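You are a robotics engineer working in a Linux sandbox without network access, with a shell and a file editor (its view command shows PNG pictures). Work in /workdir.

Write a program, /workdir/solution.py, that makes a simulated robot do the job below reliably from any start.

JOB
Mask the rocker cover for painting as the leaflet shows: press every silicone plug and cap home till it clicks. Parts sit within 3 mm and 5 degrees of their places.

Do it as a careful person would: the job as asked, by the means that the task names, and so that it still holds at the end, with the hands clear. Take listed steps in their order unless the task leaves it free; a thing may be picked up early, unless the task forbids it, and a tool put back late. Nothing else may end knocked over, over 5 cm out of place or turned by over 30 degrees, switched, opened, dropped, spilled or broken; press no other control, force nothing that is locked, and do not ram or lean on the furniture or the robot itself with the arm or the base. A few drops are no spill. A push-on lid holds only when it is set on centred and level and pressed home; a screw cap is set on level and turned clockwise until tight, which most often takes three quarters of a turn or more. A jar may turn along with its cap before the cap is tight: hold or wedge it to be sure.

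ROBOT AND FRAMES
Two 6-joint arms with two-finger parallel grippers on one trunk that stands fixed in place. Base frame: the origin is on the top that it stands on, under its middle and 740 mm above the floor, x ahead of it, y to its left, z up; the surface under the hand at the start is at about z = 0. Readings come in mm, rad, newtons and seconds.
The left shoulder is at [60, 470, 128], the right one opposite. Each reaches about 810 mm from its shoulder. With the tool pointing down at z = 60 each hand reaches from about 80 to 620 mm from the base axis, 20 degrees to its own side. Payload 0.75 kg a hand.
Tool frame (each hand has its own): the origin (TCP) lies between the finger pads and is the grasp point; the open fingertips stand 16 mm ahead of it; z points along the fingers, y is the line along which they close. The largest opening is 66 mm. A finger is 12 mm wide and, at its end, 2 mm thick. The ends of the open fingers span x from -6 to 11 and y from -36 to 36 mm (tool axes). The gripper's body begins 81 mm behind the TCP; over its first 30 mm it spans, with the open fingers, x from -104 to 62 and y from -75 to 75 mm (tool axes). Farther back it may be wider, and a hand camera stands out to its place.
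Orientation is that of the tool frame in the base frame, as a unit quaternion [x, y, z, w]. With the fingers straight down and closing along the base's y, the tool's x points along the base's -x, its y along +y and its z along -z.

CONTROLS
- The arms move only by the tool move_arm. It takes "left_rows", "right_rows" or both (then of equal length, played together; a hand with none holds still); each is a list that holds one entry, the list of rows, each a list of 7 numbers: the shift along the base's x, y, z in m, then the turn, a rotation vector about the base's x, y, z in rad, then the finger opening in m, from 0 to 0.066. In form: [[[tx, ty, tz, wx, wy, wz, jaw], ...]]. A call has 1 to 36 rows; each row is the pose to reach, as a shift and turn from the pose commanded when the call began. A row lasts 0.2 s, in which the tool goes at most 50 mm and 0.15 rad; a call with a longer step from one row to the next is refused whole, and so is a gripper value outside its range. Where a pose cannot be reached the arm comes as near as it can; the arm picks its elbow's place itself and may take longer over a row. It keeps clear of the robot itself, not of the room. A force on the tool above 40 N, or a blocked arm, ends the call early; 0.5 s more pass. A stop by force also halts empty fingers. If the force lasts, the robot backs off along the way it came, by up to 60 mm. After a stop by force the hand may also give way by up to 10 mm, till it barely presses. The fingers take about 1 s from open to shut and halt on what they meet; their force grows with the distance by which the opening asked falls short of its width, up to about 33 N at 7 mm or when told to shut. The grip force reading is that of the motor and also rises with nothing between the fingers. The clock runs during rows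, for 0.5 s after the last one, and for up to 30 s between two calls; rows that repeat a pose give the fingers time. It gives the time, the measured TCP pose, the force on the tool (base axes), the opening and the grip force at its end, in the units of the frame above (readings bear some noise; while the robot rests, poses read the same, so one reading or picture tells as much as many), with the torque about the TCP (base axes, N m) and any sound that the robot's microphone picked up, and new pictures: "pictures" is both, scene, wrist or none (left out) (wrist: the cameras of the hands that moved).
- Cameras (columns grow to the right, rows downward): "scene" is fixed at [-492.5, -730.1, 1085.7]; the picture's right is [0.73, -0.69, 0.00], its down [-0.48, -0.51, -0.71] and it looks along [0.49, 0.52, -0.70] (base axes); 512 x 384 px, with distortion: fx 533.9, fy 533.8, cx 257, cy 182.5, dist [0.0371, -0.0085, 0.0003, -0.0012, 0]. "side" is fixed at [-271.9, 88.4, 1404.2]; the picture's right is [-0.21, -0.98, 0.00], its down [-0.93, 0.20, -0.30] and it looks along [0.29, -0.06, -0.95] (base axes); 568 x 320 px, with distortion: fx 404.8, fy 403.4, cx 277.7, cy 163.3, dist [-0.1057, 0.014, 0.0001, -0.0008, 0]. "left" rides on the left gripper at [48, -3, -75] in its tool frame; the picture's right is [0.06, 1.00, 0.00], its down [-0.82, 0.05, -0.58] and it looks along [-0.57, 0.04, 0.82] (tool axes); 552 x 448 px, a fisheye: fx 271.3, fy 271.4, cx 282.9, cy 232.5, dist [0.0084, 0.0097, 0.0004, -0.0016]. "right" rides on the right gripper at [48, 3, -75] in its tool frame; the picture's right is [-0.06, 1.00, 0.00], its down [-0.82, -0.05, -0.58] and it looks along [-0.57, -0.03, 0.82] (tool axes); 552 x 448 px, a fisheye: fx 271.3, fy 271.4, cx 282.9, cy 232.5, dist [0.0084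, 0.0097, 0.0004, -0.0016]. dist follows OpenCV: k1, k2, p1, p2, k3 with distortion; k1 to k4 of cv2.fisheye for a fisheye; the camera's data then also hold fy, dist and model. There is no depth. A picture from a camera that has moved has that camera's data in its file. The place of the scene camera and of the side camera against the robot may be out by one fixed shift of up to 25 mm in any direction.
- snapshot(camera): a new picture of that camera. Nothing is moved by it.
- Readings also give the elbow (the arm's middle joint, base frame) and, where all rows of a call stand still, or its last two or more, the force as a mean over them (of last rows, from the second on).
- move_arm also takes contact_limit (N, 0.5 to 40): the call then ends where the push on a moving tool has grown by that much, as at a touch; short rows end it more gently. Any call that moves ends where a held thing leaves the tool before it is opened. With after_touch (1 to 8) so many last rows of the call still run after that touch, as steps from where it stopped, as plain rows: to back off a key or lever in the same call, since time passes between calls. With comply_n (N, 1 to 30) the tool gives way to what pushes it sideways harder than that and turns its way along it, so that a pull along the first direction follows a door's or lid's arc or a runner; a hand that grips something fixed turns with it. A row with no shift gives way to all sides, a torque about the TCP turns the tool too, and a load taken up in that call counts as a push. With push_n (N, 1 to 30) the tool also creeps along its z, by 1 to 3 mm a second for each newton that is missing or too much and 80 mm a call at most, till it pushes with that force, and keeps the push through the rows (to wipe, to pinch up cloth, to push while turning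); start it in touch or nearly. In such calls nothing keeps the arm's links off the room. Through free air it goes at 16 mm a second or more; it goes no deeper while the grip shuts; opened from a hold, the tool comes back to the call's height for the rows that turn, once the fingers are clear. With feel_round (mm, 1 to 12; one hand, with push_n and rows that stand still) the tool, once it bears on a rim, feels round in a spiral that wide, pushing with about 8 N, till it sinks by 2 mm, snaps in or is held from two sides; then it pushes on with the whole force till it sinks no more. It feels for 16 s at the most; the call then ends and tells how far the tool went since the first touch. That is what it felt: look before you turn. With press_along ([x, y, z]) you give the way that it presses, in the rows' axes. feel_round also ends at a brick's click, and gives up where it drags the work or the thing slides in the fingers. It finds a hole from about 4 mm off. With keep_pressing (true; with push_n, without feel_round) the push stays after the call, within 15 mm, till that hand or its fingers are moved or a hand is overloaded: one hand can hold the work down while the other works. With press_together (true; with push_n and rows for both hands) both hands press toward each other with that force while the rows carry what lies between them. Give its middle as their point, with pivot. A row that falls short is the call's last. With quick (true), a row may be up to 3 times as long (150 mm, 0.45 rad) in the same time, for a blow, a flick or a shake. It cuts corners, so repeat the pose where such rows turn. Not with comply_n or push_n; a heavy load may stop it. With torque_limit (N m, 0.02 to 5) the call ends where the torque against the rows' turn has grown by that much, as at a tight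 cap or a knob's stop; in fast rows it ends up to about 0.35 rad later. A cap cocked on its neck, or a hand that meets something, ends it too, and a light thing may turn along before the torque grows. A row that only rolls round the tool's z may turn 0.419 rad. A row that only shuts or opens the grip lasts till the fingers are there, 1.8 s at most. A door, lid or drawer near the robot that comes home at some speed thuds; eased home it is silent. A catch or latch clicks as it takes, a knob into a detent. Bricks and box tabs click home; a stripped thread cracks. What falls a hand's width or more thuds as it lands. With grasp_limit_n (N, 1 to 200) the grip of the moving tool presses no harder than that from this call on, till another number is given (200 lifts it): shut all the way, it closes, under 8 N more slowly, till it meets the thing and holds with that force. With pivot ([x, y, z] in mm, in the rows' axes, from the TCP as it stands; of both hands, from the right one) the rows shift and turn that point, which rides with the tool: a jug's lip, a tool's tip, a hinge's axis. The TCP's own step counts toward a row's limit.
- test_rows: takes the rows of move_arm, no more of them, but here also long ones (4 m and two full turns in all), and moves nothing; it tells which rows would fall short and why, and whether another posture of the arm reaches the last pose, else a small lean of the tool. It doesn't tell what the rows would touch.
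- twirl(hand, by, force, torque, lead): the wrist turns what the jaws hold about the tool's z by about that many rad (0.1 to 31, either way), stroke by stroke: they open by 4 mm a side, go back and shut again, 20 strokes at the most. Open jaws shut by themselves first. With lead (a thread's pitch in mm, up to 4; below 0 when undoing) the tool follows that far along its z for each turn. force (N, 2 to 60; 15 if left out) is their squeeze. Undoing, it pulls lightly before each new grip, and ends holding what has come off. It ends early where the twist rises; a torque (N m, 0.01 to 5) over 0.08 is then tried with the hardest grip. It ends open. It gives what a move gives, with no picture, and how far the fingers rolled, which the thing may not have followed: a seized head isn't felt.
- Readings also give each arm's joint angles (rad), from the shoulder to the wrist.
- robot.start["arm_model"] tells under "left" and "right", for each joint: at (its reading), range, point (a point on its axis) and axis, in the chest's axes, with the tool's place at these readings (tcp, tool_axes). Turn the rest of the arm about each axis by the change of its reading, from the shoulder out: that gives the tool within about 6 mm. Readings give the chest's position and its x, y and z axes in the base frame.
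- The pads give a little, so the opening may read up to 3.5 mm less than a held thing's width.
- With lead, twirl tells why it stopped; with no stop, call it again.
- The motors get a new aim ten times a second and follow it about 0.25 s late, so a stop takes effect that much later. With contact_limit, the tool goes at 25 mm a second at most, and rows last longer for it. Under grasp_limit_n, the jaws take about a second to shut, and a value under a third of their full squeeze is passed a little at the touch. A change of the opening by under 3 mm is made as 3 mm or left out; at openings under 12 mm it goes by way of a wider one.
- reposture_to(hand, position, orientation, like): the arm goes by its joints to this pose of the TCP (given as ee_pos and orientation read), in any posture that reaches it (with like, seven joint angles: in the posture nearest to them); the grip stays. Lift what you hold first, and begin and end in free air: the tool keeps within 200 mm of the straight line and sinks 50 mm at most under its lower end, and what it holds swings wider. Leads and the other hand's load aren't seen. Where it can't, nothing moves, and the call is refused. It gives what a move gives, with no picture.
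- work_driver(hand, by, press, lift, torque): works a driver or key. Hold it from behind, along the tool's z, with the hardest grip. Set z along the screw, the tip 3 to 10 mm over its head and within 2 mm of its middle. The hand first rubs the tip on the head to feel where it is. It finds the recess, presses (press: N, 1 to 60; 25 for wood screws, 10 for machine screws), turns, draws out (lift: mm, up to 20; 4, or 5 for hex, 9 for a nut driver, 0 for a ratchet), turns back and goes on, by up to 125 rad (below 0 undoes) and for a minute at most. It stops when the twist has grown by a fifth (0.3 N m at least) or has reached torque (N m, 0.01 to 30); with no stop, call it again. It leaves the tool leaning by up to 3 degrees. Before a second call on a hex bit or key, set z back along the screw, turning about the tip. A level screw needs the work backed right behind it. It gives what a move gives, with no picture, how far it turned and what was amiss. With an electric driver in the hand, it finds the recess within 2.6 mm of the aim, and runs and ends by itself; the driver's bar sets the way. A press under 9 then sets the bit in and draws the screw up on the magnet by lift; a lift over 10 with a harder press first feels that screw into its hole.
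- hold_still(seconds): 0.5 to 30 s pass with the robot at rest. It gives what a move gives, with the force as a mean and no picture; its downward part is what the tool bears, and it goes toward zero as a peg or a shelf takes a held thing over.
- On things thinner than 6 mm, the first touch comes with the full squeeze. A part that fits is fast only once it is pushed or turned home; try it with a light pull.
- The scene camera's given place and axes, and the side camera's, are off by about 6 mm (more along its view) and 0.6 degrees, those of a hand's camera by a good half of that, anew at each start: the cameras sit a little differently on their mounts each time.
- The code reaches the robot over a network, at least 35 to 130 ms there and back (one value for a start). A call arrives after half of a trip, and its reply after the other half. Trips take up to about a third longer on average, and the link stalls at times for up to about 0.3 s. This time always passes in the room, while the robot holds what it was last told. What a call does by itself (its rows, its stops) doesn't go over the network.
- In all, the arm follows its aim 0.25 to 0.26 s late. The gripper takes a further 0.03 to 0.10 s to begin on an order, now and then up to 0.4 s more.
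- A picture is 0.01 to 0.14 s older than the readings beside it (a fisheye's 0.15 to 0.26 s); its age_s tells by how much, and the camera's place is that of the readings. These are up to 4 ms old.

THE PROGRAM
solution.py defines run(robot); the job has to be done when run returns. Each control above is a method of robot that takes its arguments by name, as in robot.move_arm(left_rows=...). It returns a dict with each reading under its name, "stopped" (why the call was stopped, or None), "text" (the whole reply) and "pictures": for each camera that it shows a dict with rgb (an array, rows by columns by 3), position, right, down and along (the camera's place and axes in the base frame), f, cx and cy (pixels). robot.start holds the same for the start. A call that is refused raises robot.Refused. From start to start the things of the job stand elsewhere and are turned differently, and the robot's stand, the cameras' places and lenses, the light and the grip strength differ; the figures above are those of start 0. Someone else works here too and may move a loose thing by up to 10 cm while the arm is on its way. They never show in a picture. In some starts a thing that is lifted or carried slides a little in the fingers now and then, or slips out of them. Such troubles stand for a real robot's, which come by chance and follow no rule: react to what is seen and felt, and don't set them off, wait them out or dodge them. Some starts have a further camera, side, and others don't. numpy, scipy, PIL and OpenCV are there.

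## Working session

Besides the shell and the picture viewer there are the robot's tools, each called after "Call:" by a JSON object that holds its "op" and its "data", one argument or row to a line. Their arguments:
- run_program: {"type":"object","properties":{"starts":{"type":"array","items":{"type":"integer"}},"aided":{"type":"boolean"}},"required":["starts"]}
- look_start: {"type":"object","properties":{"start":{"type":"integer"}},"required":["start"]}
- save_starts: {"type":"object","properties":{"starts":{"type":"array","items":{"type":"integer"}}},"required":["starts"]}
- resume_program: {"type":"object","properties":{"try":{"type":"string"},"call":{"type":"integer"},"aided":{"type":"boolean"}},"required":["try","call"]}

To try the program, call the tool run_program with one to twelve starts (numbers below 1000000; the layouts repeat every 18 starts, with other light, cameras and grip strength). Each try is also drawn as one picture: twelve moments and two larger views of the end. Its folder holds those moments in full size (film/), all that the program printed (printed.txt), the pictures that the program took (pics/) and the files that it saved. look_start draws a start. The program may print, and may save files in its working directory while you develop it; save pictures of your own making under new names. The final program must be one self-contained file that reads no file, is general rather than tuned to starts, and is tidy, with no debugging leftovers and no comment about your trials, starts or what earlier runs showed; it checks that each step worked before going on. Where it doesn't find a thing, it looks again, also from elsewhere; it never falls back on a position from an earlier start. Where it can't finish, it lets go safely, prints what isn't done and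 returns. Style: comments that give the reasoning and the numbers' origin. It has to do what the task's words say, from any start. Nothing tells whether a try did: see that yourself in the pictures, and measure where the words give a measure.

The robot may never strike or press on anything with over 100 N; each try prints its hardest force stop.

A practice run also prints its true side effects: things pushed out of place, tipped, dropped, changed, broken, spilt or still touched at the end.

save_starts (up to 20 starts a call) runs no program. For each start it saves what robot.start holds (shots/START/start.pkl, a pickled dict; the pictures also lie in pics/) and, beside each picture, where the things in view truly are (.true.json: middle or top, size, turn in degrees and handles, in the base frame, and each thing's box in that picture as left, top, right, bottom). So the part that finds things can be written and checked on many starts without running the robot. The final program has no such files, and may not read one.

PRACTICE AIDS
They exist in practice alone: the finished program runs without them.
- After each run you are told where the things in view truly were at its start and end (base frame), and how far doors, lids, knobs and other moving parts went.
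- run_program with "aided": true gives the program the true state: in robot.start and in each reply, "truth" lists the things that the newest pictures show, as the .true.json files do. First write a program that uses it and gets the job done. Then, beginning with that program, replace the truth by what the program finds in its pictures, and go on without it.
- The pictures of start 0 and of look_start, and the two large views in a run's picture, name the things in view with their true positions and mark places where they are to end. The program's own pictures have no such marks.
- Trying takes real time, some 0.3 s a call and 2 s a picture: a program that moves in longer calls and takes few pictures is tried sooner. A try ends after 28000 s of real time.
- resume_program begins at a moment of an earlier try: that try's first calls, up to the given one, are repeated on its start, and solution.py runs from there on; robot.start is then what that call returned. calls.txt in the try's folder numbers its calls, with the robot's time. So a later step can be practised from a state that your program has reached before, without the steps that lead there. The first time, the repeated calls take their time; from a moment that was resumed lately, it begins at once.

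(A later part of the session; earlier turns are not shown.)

```bash
cd /workdir; ls -la src dev runs | head -100; wc -l src/*.py; cat src/a_base.py src/b_kin.py
```

```text
dev:
total 70820
drwxr-xr-x 2 agent agent     4096 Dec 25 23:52 .
drwxr-xr-x 9 agent agent     4096 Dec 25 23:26 ..
-rw-r--r-- 1 agent agent     2113 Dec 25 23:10 ba0.py
-rw-r--r-- 1 agent agent     6016 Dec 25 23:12 ba1.py
-rw-r--r-- 1 agent agent     6267 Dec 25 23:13 ba2.py
-rw-r--r-- 1 agent agent 23158415 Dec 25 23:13 ba7.pkl
-rw-r--r-- 1 agent agent 23158415 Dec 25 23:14 ba7b.pkl
-rw-r--r-- 1 agent agent     3553 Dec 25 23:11 cov0.py
-rw-r--r-- 1 agent agent     1194 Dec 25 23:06 e1.py
-rw-r--r-- 1 agent agent      853 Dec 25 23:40 e10.py
-rw-r--r-- 1 agent agent     1840 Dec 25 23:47 e11.py
-rw-r--r-- 1 agent agent     2590 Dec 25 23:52 e12.py
-rw-r--r-- 1 agent agent     1923 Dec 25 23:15 e2.py
-rw-r--r-- 1 agent agent     2081 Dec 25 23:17 e3.py
-rw-r--r-- 1 agent agent     1715 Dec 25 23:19 e4.py
-rw-r--r-- 1 agent agent      315 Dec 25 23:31 e5.py
-rw-r--r-- 1 agent agent     1210 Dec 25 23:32 e6.py
-rw-r--r-- 1 agent agent      466 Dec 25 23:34 e7.py
-rw-r--r-- 1 agent agent     1399 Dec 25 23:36 e8.py
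-rw-r--r-- 1 agent agent      693 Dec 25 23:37 e9.py
-rw-r--r-- 1 agent agent     1811 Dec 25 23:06 explib.py
-rw-r--r-- 1 agent agent      742 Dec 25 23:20 fing0.py
-rw-r--r-- 1 agent agent     1200 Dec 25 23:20 fing1.py
-rw-r--r-- 1 agent agent     3433 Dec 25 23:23 fing2.py
-rw-r--r-- 1 agent agent      833 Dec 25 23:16 fr0.py
-rw-r--r-- 1 agent agent     1174 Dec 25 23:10 geo.py
-rw-r--r-- 1 agent agent      506 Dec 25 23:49 h1.py
-rw-r--r-- 1 agent agent     1462 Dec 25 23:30 k1.py
-rw-r--r-- 1 agent agent      764 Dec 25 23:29 k2.py
-rw-r--r-- 1 agent agent     1015 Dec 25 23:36 k3.py
-rw-r--r-- 1 agent agent     1543 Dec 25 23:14 kin0.py
-rw-r--r-- 1 agent agent     1586 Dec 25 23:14 kin1.py
-rw-r--r-- 1 agent agent     1149 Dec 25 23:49 lib.py
-rwxr-xr-x 1 agent agent       78 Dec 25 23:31 mk.sh
-rw-r--r-- 1 agent agent      778 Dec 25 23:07 mont.py
-rw-r--r-- 1 agent agent      634 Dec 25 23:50 s1.py
-rw-r--r-- 1 agent agent     1106 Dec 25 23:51 s2.py
-rw-r--r-- 1 agent agent     1341 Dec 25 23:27 t1.py
-rw-r--r-- 1 agent agent    46398 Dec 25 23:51 truth.pkl
-rw-r--r-- 1 agent agent 25987787 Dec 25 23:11 v7.pkl
-rw-r--r-- 1 agent agent     6870 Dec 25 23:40 xl.py

runs:
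total 76
drwxr-xr-x 19 agent agent 4096 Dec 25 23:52 .
drwxr-xr-x  9 agent agent 4096 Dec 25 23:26 ..
drwxr-xr-x  3 agent agent 4096 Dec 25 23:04 002_start7
drwxr-xr-x  4 agent agent 4096 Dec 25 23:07 003_start7
drwxr-xr-x  4 agent agent 4096 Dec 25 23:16 004_start7
drwxr-xr-x  4 agent agent 4096 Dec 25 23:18 005_start7
drwxr-xr-x  4 agent agent 4096 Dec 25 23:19 006_start7
drwxr-xr-x  4 agent agent 4096 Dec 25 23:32 007_start7
drwxr-xr-x  4 agent agent 4096 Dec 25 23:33 008_start7
drwxr-xr-x  4 agent agent 4096 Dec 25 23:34 009_start7
drwxr-xr-x  3 agent agent 4096 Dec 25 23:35 010_start7
drwxr-xr-x  3 agent agent 4096 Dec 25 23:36 011_start7
drwxr-xr-x  4 agent agent 4096 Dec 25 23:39 012_start7
drwxr-xr-x  4 agent agent 4096 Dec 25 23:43 013_start7
drwxr-xr-x  4 agent agent 4096 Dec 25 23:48 014_start7
drwxr-xr-x  4 agent agent 4096 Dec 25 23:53 015_start0
drwxr-xr-x  4 agent agent 4096 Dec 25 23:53 015_start10
drwxr-xr-x  4 agent agent 4096 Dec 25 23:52 015_start13
drwxr-xr-x  4 agent agent 4096 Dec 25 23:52 015_start3

src:
total 52
drwxr-xr-x 2 agent agent 4096 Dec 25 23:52 .
drwxr-xr-x 9 agent agent 4096 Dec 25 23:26 ..
-rw-r--r-- 1 agent agent 4737 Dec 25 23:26 a_base.py
-rw-r--r-- 1 agent agent 6771 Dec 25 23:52 b_kin.py
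-rw-r--r-- 1 agent agent 7258 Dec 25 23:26 c_view.py
-rw-r--r-- 1 agent agent 8080 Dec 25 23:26 d_cover.py
-rw-r--r-- 1 agent agent 2969 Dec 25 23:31 e_arm.py
-rw-r--r-- 1 agent agent 7066 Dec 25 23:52 f_world.py
  114 src/a_base.py
  137 src/b_kin.py
  138 src/c_view.py
  157 src/d_cover.py
   59 src/e_arm.py
  138 src/f_world.py
  743 total
import itertools
from dataclasses import dataclass

import cv2
import numpy as np
from scipy.spatial.transform import Rotation

# ---------------------------------------------------------------------------
# The things of the job.  Lengths are in mm.  All places are given in the
# cover's frame: origin under its middle on the bench, x away from the robot,
# y to the left (toward the filler neck), z up.  The sizes were measured in
# calibrated close pictures.
# ---------------------------------------------------------------------------
UP = np.array([0.0, 0.0, 1.0])


@dataclass(frozen=True)
class Kind:
    """A sort of part, and the places on the cover that take it."""
    name: str
    cap: bool          # a cap goes over a pin, a plug into a bore
    length: float
    r_tip: float       # radius of the end that goes first
    r_top: float       # radius of the end that is pressed on
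    chamfer: float     # of that top end
    tint: tuple        # weights of R, G, B that set its colour off from the bench
    r_fit: float       # radius of the bore or of the pin
    r_boss: float      # radius of the boss round the bore, or of the pad under the pin
    z_boss: float      # height of that boss or pad
    z_mouth: float     # height at which part and place meet: the bore's rim, the pin's end
    z_home: float      # height of the part's tip once it is home
    places: tuple


YELLOW = Kind("yellow filler plug", False, 32, 14.0, 18.5, 0.5, (0.3, 0.8, -1.5),
              16.0, 20.5, 55.5, 55.5, 41.0, ((-44, 120),))
RED = Kind("red well plug", False, 32, 10.0, 14.5, 0.5, (1.0, -1.6, 0.2),
           12.0, 16.5, 55.3, 55.3, 41.0, ((0, 80), (0, 0), (0, -80)))
BLUE = Kind("blue thread plug", False, 30, 3.8, 8.0, 0.5, (-1.0, -0.3, 1.1),
            5.4, 10.0, 54.4, 54.4, 43.0, ((0, -132), (-48, -120), (-48, -40), (-48, 40)))
ORANGE = Kind("orange stub cap", True, 26, 9.0, 9.0, 1.5, (1.2, -0.4, -1.6),
              5.55, 10.1, 46.4, 67.0, 46.4, ((48, -85), (48, -130)))
GREEN = Kind("green stud cap", True, 24, 6.0, 6.0, 1.2, (-1.1, 1.5, -0.4),
             2.75, 7.1, 46.4, 64.0, 46.4, ((50, 122), (4, 134), (48, 45), (48, -35)))
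KINDS = (YELLOW, RED, BLUE, ORANGE, GREEN)      # the order of the leaflet's steps 2 to 6
PLACES = [(kind, xy) for kind in KINDS for xy in kind.places]
FLANGE = np.array([86.0, 170.0, 4.5])           # half width, half length, height
DECK = np.array([73.0, 157.0, 44.0])            # the same of the cover's raised body
BOARD_TOP = 12.0


# ---------------------------------------------------------------------------
# Small geometry
# ---------------------------------------------------------------------------
def unit(v):
    return v / (np.linalg.norm(v, axis=-1, keepdims=True) + 1e-12)


def turn(rotvec):
    return Rotation.from_rotvec(rotvec).as_matrix()


def turn_between(R_to, R_from):
    """Rotation vector, in the outer frame, that takes R_from to R_to."""
    return Rotation.from_matrix(R_to @ np.swapaxes(R_from, -1, -2)).as_rotvec()


def about(axis, angle):
    """Rotations by the given angles about the x (0), y (1) or z (2) axis."""
    c, s = np.cos(angle), np.sin(angle)
    i, j = (axis + 1) % 3, (axis + 2) % 3
    R = np.zeros(np.shape(angle) + (3, 3))
    R[..., axis, axis] = 1
    R[..., i, i] = R[..., j, j] = c
    R[..., j, i], R[..., i, j] = s, -s
    return R


def apply(R, v):
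    return np.einsum("...ij,...j->...i", R, v)


def across(axis):
    """Two unit vectors square to the axis and to each other."""
    u = unit(np.cross(axis, np.eye(3)[np.argmin(np.abs(axis))]))
    return u, np.cross(axis, u)


def hand_axes(heading, lean):
    """Tool axes of a hand whose camera looks toward `heading`.  With no lean the
    fingers point straight down; a positive lean swings them toward the heading,
    which lowers the camera, and a negative one lowers the bracket opposite."""
    return about(2, heading) @ about(1, np.pi - lean)


def gauss_newton(residual, x, steps, delta=1e-4):
    """Least squares.  `residual` gives (values, their robust scales); a value
    beyond its scale counts ever less.  Returns x and its information matrix."""
    x = np.array(x, float)
    for _ in range(steps):
        r, scale = residual(x)
        jac = np.stack([(residual(x + e)[0] - r) / delta for e in np.eye(len(x)) * delta], 1)
        w = 1 / (1 + (r / scale) ** 2)
        info = jac.T @ (jac * w[:, None])
        x -= np.linalg.solve(info + 1e-9 * np.eye(len(x)), jac.T @ (w * r))
    return x, info


def with_prior(values, scale, prior):
    """Joins measured residuals and prior ones, which are never discounted."""
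    return (np.r_[values, prior],
            np.r_[np.broadcast_to(scale, len(values)), np.full(len(prior), np.inf)])


# ---------------------------------------------------------------------------
# Kinematics and their calibration
# ---------------------------------------------------------------------------
JOINTS = [0, 1, 3, 4, 5, 6]        # of the seven readings, the third is no joint
JOINT_AXES = (2, 1, 1, 2, 1, 2)    # with the arm straight up: z, y, y, z, y, z


class Linkage:
    """One arm as its motors read it, in the robot's base frame.  The angles are
    signed so that both arms have the same formulas."""

    def __init__(self, model, chest):
        R, t, axes, points = np.eye(3), np.array(chest, float), [], []
        for j in JOINTS:                                   # unwind the model to all zeros
            axis, point = unit(np.array(model["axis"][j])), np.array(model["point"][j])
            axes.append(R @ axis)
            points.append(R @ point + t)
            back = turn(-model["at"][j] * axis)
            t, R = t + R @ (point - back @ point), R @ back
        self.sign = np.sign([a[k] for a, k in zip(axes, JOINT_AXES)])
        self.limits = np.sort(np.array(model["range"])[JOINTS] * self.sign[:, None], 1)
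        self.shoulder = points[1]
        self.upper = (points[2] - points[1]) * [1, 0, 1]
        self.fore = points[4][2] - points[2][2]
        self.hand = (R @ model["tcp"] + t)[2] - points[4][2]

    def chain(self, th):
        """Tool axes, TCP, and each joint's axis and a point on it."""
        R, axes, frames = np.eye(3), [], []
        for j, k in enumerate(JOINT_AXES):
            R = R @ about(k, th[..., j])
            axes.append(R[..., k])
            frames.append(R)
        shoulder = np.broadcast_to(self.shoulder, axes[0].shape)
        elbow = shoulder + frames[1] @ self.upper
        wrist = elbow + frames[2][..., 2] * self.fore
        points = [shoulder, shoulder, elbow, wrist, wrist, wrist]
        return R, wrist + R[..., 2] * self.hand, np.stack(axes, -2), np.stack(points, -2)

    def pose(self, th):
        return self.chain(th)[:2]

    def jacobian(self, th, point=(0, 0, 0)):
        """Shift (mm) of a point of the tool, and the tool's turn, per radian of each joint."""
        R, p, axes, points = self.chain(th)
        return np.r_[np.cross(axes, p + R @ np.array(point, float) - points).T, axes.T]

    def angles(self, R, p):
        """Joint angles for a pose, elbow up and wrist bent down; NaN beyond reach."""
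        w = p - R[..., 2] * self.hand - self.shoulder
        upper, crank = np.linalg.norm(self.upper), np.arctan2(self.upper[0], self.upper[2])
        out = np.hypot(w[..., 0], w[..., 1])
        cos = (out ** 2 + w[..., 2] ** 2 - upper ** 2 - self.fore ** 2) / (2 * upper * self.fore)
        bend = np.arccos(np.where(np.abs(cos) < 1, cos, np.nan))
        th0 = np.arctan2(w[..., 1], w[..., 0])
        th1 = (np.arctan2(out, w[..., 2]) - crank
               - np.arctan2(self.fore * np.sin(bend), upper + self.fore * np.cos(bend)))
        th2 = bend + crank
        W = np.swapaxes(about(2, th0) @ about(1, th1 + th2), -1, -2) @ R
        return np.stack([th0, th1, th2, np.arctan2(W[..., 1, 2], W[..., 0, 2]),
                         np.arccos(np.clip(W[..., 2, 2], -1, 1)),
                         np.arctan2(W[..., 2, 1], -W[..., 2, 0])], -1)

    def weight_torque(self, th):
        """Torque of the arm's own weight at each joint, N m, from rough link masses."""
        R, p, axes, points = self.chain(th)
        shoulder, elbow, wrist = points[..., 1, :], points[..., 2, :], points[..., 4, :]
        masses = ((0.8, 0.25 * shoulder + 0.75 * elbow, 2), (1.1, 0.5 * (elbow + wrist), 3),
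                  (1.0, p + R @ np.array([-15.0, 0, -120]), 6))
        torque = np.zeros(th.shape)
        for kg, centre, joints in masses:
            moment = np.cross(centre[..., None, :] - points, -9.81e-3 * kg * UP)
            torque[..., :joints] += (moment * axes).sum(-1)[..., :joints]
        return torque


class Calibration:
    """Where the tool truly is, in the cover's frame, for given joint readings.

    The readings are degrees off, but in an orderly way: each joint has a zero
    error and bends under weight, and the arm's foot stands somewhere relative to
    the cover.  Every picture that shows the cover refines these numbers."""

    # Prior spreads: zero errors (rad), bending (rad per N m), the foot's turn (rad)
    # and shift (mm), and what the fingers' outline leaves open of the camera's mount.
    SPREAD = np.r_[[0.05] * 6, 1e-6, 0.002, 0.004, 0.015, 0.015, 1e-6,
                   0.008, 0.008, 0.2, 200, 200, 4, [0.003] * 3, [0.3] * 3]
    # What this model cannot explain in one picture (play in the gears): rad, mm.
    SLACK = np.r_[[0.003] * 3, [0.6] * 3]

    def __init__(self, linkage):
        self.linkage = linkage
        self.x = np.zeros(len(self.SPREAD))
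        self.mount = None          # the camera's axes and place in the tool frame
        self.sightings = []

    def tool(self, th, x=None):
        x = (self.x if x is None else x) * self.SPREAD
        R, p = self.linkage.pose(th + x[:6] + x[6:12] * self.linkage.weight_torque(th))
        foot = turn(x[12:15])
        return foot @ R, (p - self.linkage.shoulder) @ foot.T + self.linkage.shoulder + x[15:18]

    def shoulder(self):
        return self.linkage.shoulder + (self.x * self.SPREAD)[15:18]

    def elbow(self, th):
        return self.linkage.chain(th)[3][..., 2, :] - self.linkage.shoulder + self.shoulder()

    def camera_in_tool(self, x=None):
        x = (self.x if x is None else x) * self.SPREAD
        return turn(x[18:21]) @ self.mount[0], self.mount[1] + x[21:24]

    def camera(self, th, x=None):
        (R, p), (Rm, pm) = self.tool(th, x), self.camera_in_tool(x)
        return R @ Rm, p + R @ pm

    def angles(self, R, p):
        """The joint readings at which the tool is truly at this pose."""
        x = self.x * self.SPREAD
        foot, shoulder = turn(x[12:15]), self.linkage.shoulder
        th = self.linkage.angles(foot.T @ R, (p - x[15:18] - shoulder) @ foot + shoulder) - x[:6]
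        return th - x[6:12] * self.linkage.weight_torque(th)

    def add(self, th, R, p, covariance):
        whiten = np.linalg.cholesky(np.linalg.inv(covariance + np.diag(self.SLACK ** 2))).T
        self.sightings.append((th, R, p, whiten))
        th, R, p, whiten = map(np.array, zip(*self.sightings))

        def residual(x):
            Rc, pc = self.camera(th, x)
            return with_prior(apply(whiten, np.c_[turn_between(Rc, R), pc - p]).ravel(), 4.0, x)

        if len(self.sightings) == 1:       # the first one tells where the cover is at all
            self.x[15:17] += (p[0] - self.camera(th[0])[1])[:2] / self.SPREAD[15:17]
        self.x = gauss_newton(residual, self.x, 8 if len(th) < 8 else 2)[0]
```

```bash
cd /workdir; cat src/c_view.py src/d_cover.py src/e_arm.py
```

```text
# ---------------------------------------------------------------------------
# Pictures of the hand cameras
# ---------------------------------------------------------------------------
# One finger in the tool frame, with y counted outward from its tip's inner face.
# The three sharp edges of its outline, each with the dark side on its right:
FINGER_EDGES = np.array([[[16.9, 21.9, -28.5], [8.4, 3.4, 13.9]],
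                         [[5.0, 0.0, 17.5], [-1.2, -0.1, 17.2]],
                         [[-3.5, 0.4, 13.4], [-23.3, 5.9, -40.7]]])
# Its two convex pieces, the wedge and the knuckle behind it:
FINGER_PIECES = (np.array([[7.4, 0, 17.6], [-3.3, 0, 17.3], [7.7, 1.9, 17.5], [18, 24.2, -33.6],
                           [16, 6.8, -35], [-27, 6.9, -51], [-27, 8, -57], [10, 30, -57]]),
                 np.array([[16, 6.8, -35], [18, 24.2, -33.6], [24, 6.6, -42], [27, 7, -50],
                           [27, 24, -44], [28, 24, -54], [18, 8, -66], [18, 26, -66],
                           [-20, 7, -56], [-20, 7, -72]]))
GREY, WARM = (1 / 3, 1 / 3, 1 / 3), (1.0, 1.0, -2.0)


def both_fingers(points, jaw):
    shifted = points + [0, jaw / 2, 0]
    return shifted, shifted * [1, -1, 1]


class View:
    """A fisheye picture with the pose (R, p) from which it was taken."""

    def __init__(self, picture, th, jaw):
        self.rgb = picture["rgb"]
        self.focal = np.array([picture["f"], picture["fy"]])
        self.centre = np.array([picture["cx"], picture["cy"]])
        self.dist = np.r_[np.array(picture["dist"])[::-1], 1.0]
        self.th, self.jaw = th, jaw
        self.R, self.p = np.eye(3), np.zeros(3)
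        self.hidden = np.zeros(self.rgb.shape[:2], np.uint8)
        self.smooth = cv2.GaussianBlur(self.rgb.astype(np.float32), (0, 0), 0.7)

    def project(self, points, R=None, p=None):
        c = (points - (self.p if p is None else p)) @ (self.R if R is None else R)
        r = np.hypot(c[..., 0], c[..., 1]) + 1e-9
        angle = np.arctan2(r, c[..., 2])
        bent = angle * np.polyval(self.dist, angle ** 2)
        return self.centre + self.focal * c[..., :2] * (bent / r)[..., None]

    def rays(self, pixels):
        xy = (pixels - self.centre) / self.focal
        bent = np.linalg.norm(xy, axis=-1) + 1e-9
        angle = bent
        for _ in range(5):
            angle = bent / np.polyval(self.dist, angle ** 2)
        c = np.concatenate([xy * (np.sin(angle) / bent)[..., None], np.cos(angle)[..., None]], -1)
        return c @ self.R.T

    def on_plane(self, pixels, z):
        rays = self.rays(pixels)
        return self.p + rays * ((z - self.p[2]) / np.minimum(rays[..., 2], -1e-3))[..., None]

    def sample(self, image, pixels, outside=0):
        at = pixels.astype(np.float32)
        flat = at.ndim == 2
        at = at[:, None] if flat else at
        how = cv2.INTER_NEAREST if image.dtype == np.uint8 else cv2.INTER_CUBIC
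        values = cv2.remap(image, at[..., 0], at[..., 1], how, borderValue=outside)
        return values[:, 0] if flat else values

    def paint(self, mask, points, R=None, p=None):
        """Fills the outline of a convex body; its edges are cut up, as the lens bends them."""
        a, b = np.triu_indices(len(points), 1)
        t = np.linspace(0, 1, 5)[:, None, None]
        pixels = self.project((points[a] * t + points[b] * (1 - t)).reshape(-1, 3), R, p)
        cv2.fillConvexPoly(mask, cv2.convexHull(np.round(pixels).astype(np.int32)), 1)

    def hide_fingers(self, mount):
        rows, cols = np.indices(self.hidden.shape)
        mask = (np.hypot(cols - self.centre[0], rows - self.centre[1]) > 295).astype(np.uint8)
        for piece in FINGER_PIECES:
            for finger in both_fingers(piece, self.jaw):
                self.paint(mask, finger, *mount)
        self.hidden = cv2.dilate(mask, np.ones((3, 3), np.uint8))

    def edge_normals(self, points, outward, along, R=None, p=None):
        """Pixels of points on edges, and unit normals that point to the edges' outer side."""
        pixels = self.project(points, R, p)
        t = self.project(points + 0.01 * along, R, p) - pixels
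        normals = unit(np.c_[-t[:, 1], t[:, 0]])
        side = ((self.project(points + 0.01 * outward, R, p) - pixels) * normals).sum(1)
        return pixels, normals * np.where(side < 0, -1, 1)[:, None]

    def find_edges(self, pixels, normals, tints, reach):
        """Along each normal, where the tinted picture falls most steeply (to a
        fraction of a pixel), and by how much per pixel: zero if hidden or absent."""
        s = np.arange(-reach - 1, reach + 1.01, 0.5)
        line = pixels[:, None] + normals[:, None] * s[:, None]
        profile = (self.sample(self.smooth, line) * np.asarray(tints)[..., None, :]).sum(-1)
        fall = profile[:, :-2] - profile[:, 2:]
        k = (fall[:, 1:-1] * (1 - 0.3 * (s[2:-2] / reach) ** 2)).argmax(1) + 1
        i = np.arange(len(k))
        a, b, c = fall[i, k - 1], fall[i, k], fall[i, k + 1]
        offset = s[k + 1] + 0.5 * np.clip((a - c) / (2 * (a - 2 * b + c) - 1e-6), -1, 1)
        covered = self.sample(self.hidden, line, 1) * (np.abs(s - offset[:, None]) <= 1.5)
        seen = ~covered.any(1) & (b >= 0.97 * np.maximum(a, c))
        return pixels + normals * offset[:, None], np.where(seen, np.maximum(b, 0), 0)

    def best_shift(self, pixels, normals, tints, reach):
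        """The common shift of all these edges that fits the picture best."""
        steps = np.arange(-reach, reach + 0.1, 1.5)
        shifts = np.stack(np.meshgrid(steps, steps), -1).reshape(-1, 2)
        at = pixels[:, None] + shifts
        fall = self.sample(self.smooth, at - normals[:, None]) - self.sample(self.smooth, at + normals[:, None])
        fall = (fall * np.asarray(tints)[..., None, :]).sum(-1) * (1 - self.sample(self.hidden, at, 1))
        score = np.tanh(fall / 25).sum(0) * (1 - 0.15 * (shifts ** 2).sum(1) / reach ** 2)
        return shifts[score.argmax()]


def fit_mount(views, R, p):
    """The camera's true pose in the tool frame, from the outline of the fingers,
    starting at the stated pose, which is some 3 mm and 0.3 degrees off."""
    t = np.linspace(0, 1, 12)[:, None, None]
    points = (FINGER_EDGES[:, 0] * t + FINGER_EDGES[:, 1] * (1 - t)).reshape(-1, 3)
    along = np.tile(FINGER_EDGES[:, 1] - FINGER_EDGES[:, 0], (12, 1))
    outward = np.tile([[1.0, 0.5, 0.5], [0, -1, 1], [-1, -1, 0]], (12, 1))
    along, outward = (np.r_[v, v * [1, -1, 1]] for v in (along, outward))
    spread = np.r_[[0.004] * 3, [3.0] * 3]
    x = np.zeros(6)
    for reach in (26, 16, 8, 4, 2):
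        found = []
        for view in views:
            edge = np.concatenate(both_fingers(points, view.jaw))
            pixels, normals = view.edge_normals(edge, outward, along, turn(x[:3]) @ R, p + x[3:])
            target, strength = view.find_edges(pixels, normals, -np.array(GREY), reach)
            found.append((view, edge, target, normals * (strength > 10)[:, None]))

        def residual(x):
            off = [((v.project(e, turn(x[:3]) @ R, p + x[3:]) - t) * n).sum(1) for v, e, t, n in found]
            return with_prior(np.concatenate(off), 0.25 * reach, x / spread)

        x = gauss_newton(residual, x, 3, 1e-5)[0]
    return turn(x[:3]) @ R, p + x[3:]


# ---------------------------------------------------------------------------
# Finding the cover, and so the camera's own true pose
# ---------------------------------------------------------------------------
def dark_bores(view):
    """Outlines of dark ellipses that have a bright, colourless rim."""
    grey = view.smooth.mean(2)
    found = []
    for level in range(30, 200, 10):
        contours = cv2.findContours((grey < level).astype(np.uint8), cv2.RETR_LIST, cv2.CHAIN_APPROX_NONE)[0]
        for contour in contours:
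            if not 12 <= len(contour) < 400 or cv2.contourArea(contour, True) > 0:
                continue
            centre, (a, b), _ = cv2.fitEllipse(contour)
            if not (a > 0.3 * b and abs(cv2.contourArea(contour) / (np.pi * a * b / 4 + 1e-6) - 1) < 0.08):
                continue
            outline = contour[:, 0].astype(float)
            out = unit(outline - centre)
            rim = view.sample(view.smooth, outline + out * max(2, 0.08 * b))
            contrast = np.percentile(rim.mean(1), 20) / (view.sample(grey, outline - 1.5 * out).mean() + 5)
            if contrast > 1.3 and rim[:, 0].mean() < 1.3 * rim[:, 2].mean():
                found.append((contrast, np.array(centre), outline + 0.5 * out))
    kept = []
    for _, centre, outline in sorted(found, key=lambda f: -f[0]):
        if all(np.linalg.norm(centre - c) > len(o) / 12 + 3 for c, o in kept):
            kept.append((centre, outline))
    return [outline for _, outline in kept]


def search_cover(view):
    """Matches the pattern of the open bores, wherever the cover lies.  Only the
    view's height and tilt must be roughly right.  Sets its pose; says if it could."""
    bores = [(kind, xy) for kind, xy in PLACES if not kind.cap]
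    model = np.array([complex(*xy) for _, xy in bores])
    centres, radii = [], []
    for outline in dark_bores(view):
        if view.rays(outline)[:, 2].max() < -0.25:
            flat = view.on_plane(outline, 55.0)
            centres.append((flat.max(0) + flat.min(0)) / 2)
            radii.append(np.linalg.norm(flat - centres[-1], axis=1).mean())
    if len(centres) < 5:
        return False
    centres = np.array(centres)
    seen = centres[:, 0] + 1j * centres[:, 1]
    alike = np.abs(np.log(np.array(radii)[:, None] / [kind.r_fit for kind, _ in bores])) < 0.4
    best, pairs = 0, []
    for (i, a), (j, b) in itertools.combinations(np.argwhere(alike), 2):
        if i == j or a == b:
            continue
        similarity = (seen[i] - seen[j]) / (model[a] - model[b])
        if abs(np.log(abs(similarity))) < 0.25:
            miss = np.abs(seen[:, None] - seen[i] - similarity * (model - model[a])) + 1e3 * ~alike
            score = np.maximum(0, 1 - miss.min(0) / 18).sum()
            if score > best:
                best, angle = score, np.angle(similarity)
                pairs = [(miss[:, m].argmin(), m) for m in range(len(model)) if miss[:, m].min() < 18]
    if len(pairs) < 5:
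        return False
    i, m = np.array(pairs).T
    points = np.c_[model[m].real, model[m].imag, np.full(len(m), 55.0)]
    pixels = view.project(centres[i])
    R = about(2, -angle) @ view.R
    p = about(2, -angle) @ (view.p - centres[i].mean(0)) + points.mean(0)

    def residual(x):
        off = view.project(points, turn(x[:3]) @ R, p + x[3:]) - pixels
        return with_prior(off.ravel(), 2.0, x / np.r_[[0.1] * 3, [30] * 3])

    x = gauss_newton(residual, np.zeros(6), 10, 1e-5)[0]
    if (np.abs(residual(x)[0][:-6]).reshape(-1, 2).max(1) < 1.5).sum() < 5:
        return False
    view.R, view.p = turn(x[:3]) @ R, p + x[3:]
    return True


def cover_edges(eye, filled):
    """Points on the cover's edges that can be seen from `eye`, each with its outward
    and along directions and the tint that falls across it.  `filled` holds the
    places that have a part on them."""
    edges, posts = [], []

    def add(points, outward, along, tint):
        edges.append(np.broadcast_arrays(points, outward, along, np.array(tint, float)))

    def ring(centre, radius, count, tint):
        a = np.arange(count) * 2 * np.pi / count
        out = np.c_[np.cos(a), np.sin(a), 0 * a]
        add(centre + radius * out, out, np.cross(UP, out), tint)

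    for kind, xy in PLACES:
        foot = np.r_[xy, 0.0]
        count = 24 if kind.r_boss > 12 else 12
        ring(foot + kind.z_boss * UP, kind.r_boss, count, GREY)
        posts.append((*xy, kind.r_boss - 0.5, kind.z_boss - 0.5))
        if (kind, xy) in filled:
            posts.append((*xy, kind.r_top + 1.5, kind.z_home + kind.length + 4))
        elif not kind.cap:
            ring(foot + kind.z_boss * UP, kind.r_fit, count, -np.array(GREY))
        else:
            toward = (eye - foot) * [1, 1, 0]
            facing = np.arctan2(toward[1], toward[0])
            graze = np.arccos(min(1, kind.r_fit / np.linalg.norm(toward)))
            heights = np.linspace(kind.z_boss + 4, kind.z_mouth - 3, 4)[:, None]
            for a in (facing - graze, facing + graze):
                out = np.array([np.cos(a), np.sin(a), 0])
                add(foot + kind.r_fit * out + heights * UP, out, UP, WARM)
            posts.append((*xy, kind.r_fit - 0.5, kind.z_mouth))
    for axis, side in itertools.product((0, 1), (-1, 1)):
        out, along = side * np.eye(3)[axis], np.eye(3)[1 - axis]
        if eye @ out > DECK[axis]:                      # else the body may hide the flange
            t = np.linspace(-1, 1, 12)[:, None] * (FLANGE[1 - axis] - 25)
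            z = FLANGE[2] if eye @ out < FLANGE[axis] else 0.0
            add(out * FLANGE[axis] + t * along + z * UP, out, along, -0.6 * np.array(WARM))
    points, outward, along, tints = (np.concatenate(e) for e in zip(*edges))

    posts, sight = np.array(posts), eye - points
    offset = posts[None, :, :2] - points[:, None, :2]
    t = (offset * sight[:, None, :2]).sum(-1) / ((sight[:, :2] ** 2).sum(-1)[:, None] + 1e-9)
    t_top = (posts[:, 3] - points[:, 2:]) / np.maximum(sight[:, 2:], 1e-6)
    gap = np.linalg.norm(offset - np.clip(t, 0, np.clip(t_top, 0, 1))[..., None] * sight[:, None, :2], axis=-1)
    seen = ~((gap < posts[:, 2]) & (t_top > 0)).any(1)
    seen &= (unit(sight)[:, 2] > 0.2) | (along[:, 2] > 0.5)      # no rims seen edge on
    return points[seen], outward[seen], along[seen], tints[seen]


def track_cover(view, filled, spread=(0.012, 2.5), reach=12):
    """Corrects the view's pose by the cover's edges.  `spread` tells how far off
    (rad, mm) it may be.  Returns the covariance of what the edges alone tell, or
    None, leaving the pose as it was, if too few of them fit."""
    points, outward, along, tints = cover_edges(view.p, filled)
    pixels, normals = view.edge_normals(points, outward, along)
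    use = (view.sample(view.hidden, pixels, 1) == 0) if len(points) else []
    if np.sum(use) < 30:
        return None
    points, outward, along, tints = points[use], outward[use], along[use], tints[use]
    shift = view.best_shift(pixels[use], normals[use], tints, reach)
    R, p, x = view.R, view.p, np.zeros(6)
    spread = np.repeat(spread, 3)
    noise = 0.6                          # pixels; neighbouring points err together, so more than seen
    for search in (4, 3, 2, 2):
        pixels, normals = view.edge_normals(points, outward, along, turn(x[:3]) @ R, p + x[3:])
        target, strength = view.find_edges(pixels + shift, normals, tints, search)
        weight = np.where(strength > 4, np.minimum(1, strength / 12), 0) / noise
        shift = 0

        def residual(x):
            off = ((view.project(points, turn(x[:3]) @ R, p + x[3:]) - target) * normals).sum(1)
            return with_prior(off * weight, 0.25 * search / noise, x / spread)

        x, info = gauss_newton(residual, x, 3, 1e-5)
    fitting = (weight > 0) & (np.abs(residual(x)[0][:-6]) < 0.7 * weight)
    view.cover_fit = (int(fitting.sum()), len(points))
    if fitting.sum() < max(25, 0.5 * len(points)):
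        return None
    view.R, view.p = turn(x[:3]) @ R, p + x[3:]
    return np.linalg.inv(info - np.diag(0.99 / spread ** 2))


# ---------------------------------------------------------------------------
# Moving an arm
# ---------------------------------------------------------------------------
# Friction keeps each joint this far (rad) behind its aim, whichever way it turns.
BAND = np.array([2.5, 17.0, 8.0, 3.0, 4.0, 2.0]) * 1e-3
JAW_OPEN = 66.0


class Arm:
    """Moves one arm along paths of joint readings.  Every move leads each joint by
    its friction and ends by taking that lead back, so that the arm stops where it
    should, doesn't creep, and needs no record of what it was told before."""

    def __init__(self, robot, side):
        self.robot, self.side = robot, side
        self.linkage = Linkage(robot.start["arm_model"][side], robot.start["chest position"])
        self.calibration = Calibration(self.linkage)
        self.read(robot.start)
        self.jaw_aim = JAW_OPEN

    def read(self, reply):
        self.reply = reply
        self.th = np.array(reply[f"{self.side}_joint angles"])[JOINTS] * self.linkage.sign
        self.jaw = reply[f"{self.side}_grip_width"]
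        self.force = np.array(reply[f"{self.side}_ft_force"])

    def pose(self):
        return self.calibration.tool(self.th)

    def cut_up(self, path, step):
        """Points along the path, at most `step` mm and step / 300 rad apart."""
        fine = np.concatenate([np.linspace(a, b, 12, endpoint=False) for a, b in zip(path, path[1:])] + [path[-1:]])
        R, p = self.linkage.pose(fine)
        way = np.maximum(np.linalg.norm(np.diff(p, axis=0), axis=1),
                         300 * np.linalg.norm(turn_between(R[1:], R[:-1]), axis=1))
        way = np.r_[0, np.cumsum(way + 1e-6)]
        at = np.linspace(0, way[-1], int(way[-1] / step) + 2)
        return np.stack([np.interp(at, way, joint) for joint in fine.T], 1)

    def play(self, aims, origin=None, **options):
        """Sends joint aims as rows, 20 to a call so that no call turns by over 180 degrees."""
        origin = self.th if origin is None else origin
        picture = options.pop("pictures", None)
        for k in range(0, len(aims), 20):
            chunk = np.array(aims[k:k + 20])
            (R0, p0), (R, p) = self.linkage.pose(origin), self.linkage.pose(chunk)
            rows = np.c_[(p - p0) / 1000, turn_between(R, R0), np.full(len(p), self.jaw_aim / 1000)]
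            if picture and k + 20 >= len(aims):
                options["pictures"] = picture
            self.read(self.robot.move_arm(**{f"{self.side}_rows": [rows.tolist()]}, **options))
            if self.reply["stopped"] or "out of reach" in self.reply["text"]:
                return False
            origin = chunk[-1]
        return True

    def follow(self, path, step=30.0, hold=2, **options):
        path = self.cut_up(np.vstack([self.th, path]), step)
        aims = path[1:] + BAND * np.clip(np.diff(path, axis=0) * len(path) / 1.5e-3, -1, 1)
        return self.play([*aims, *[aims[-1]] * hold, path[-1]], **options)
```

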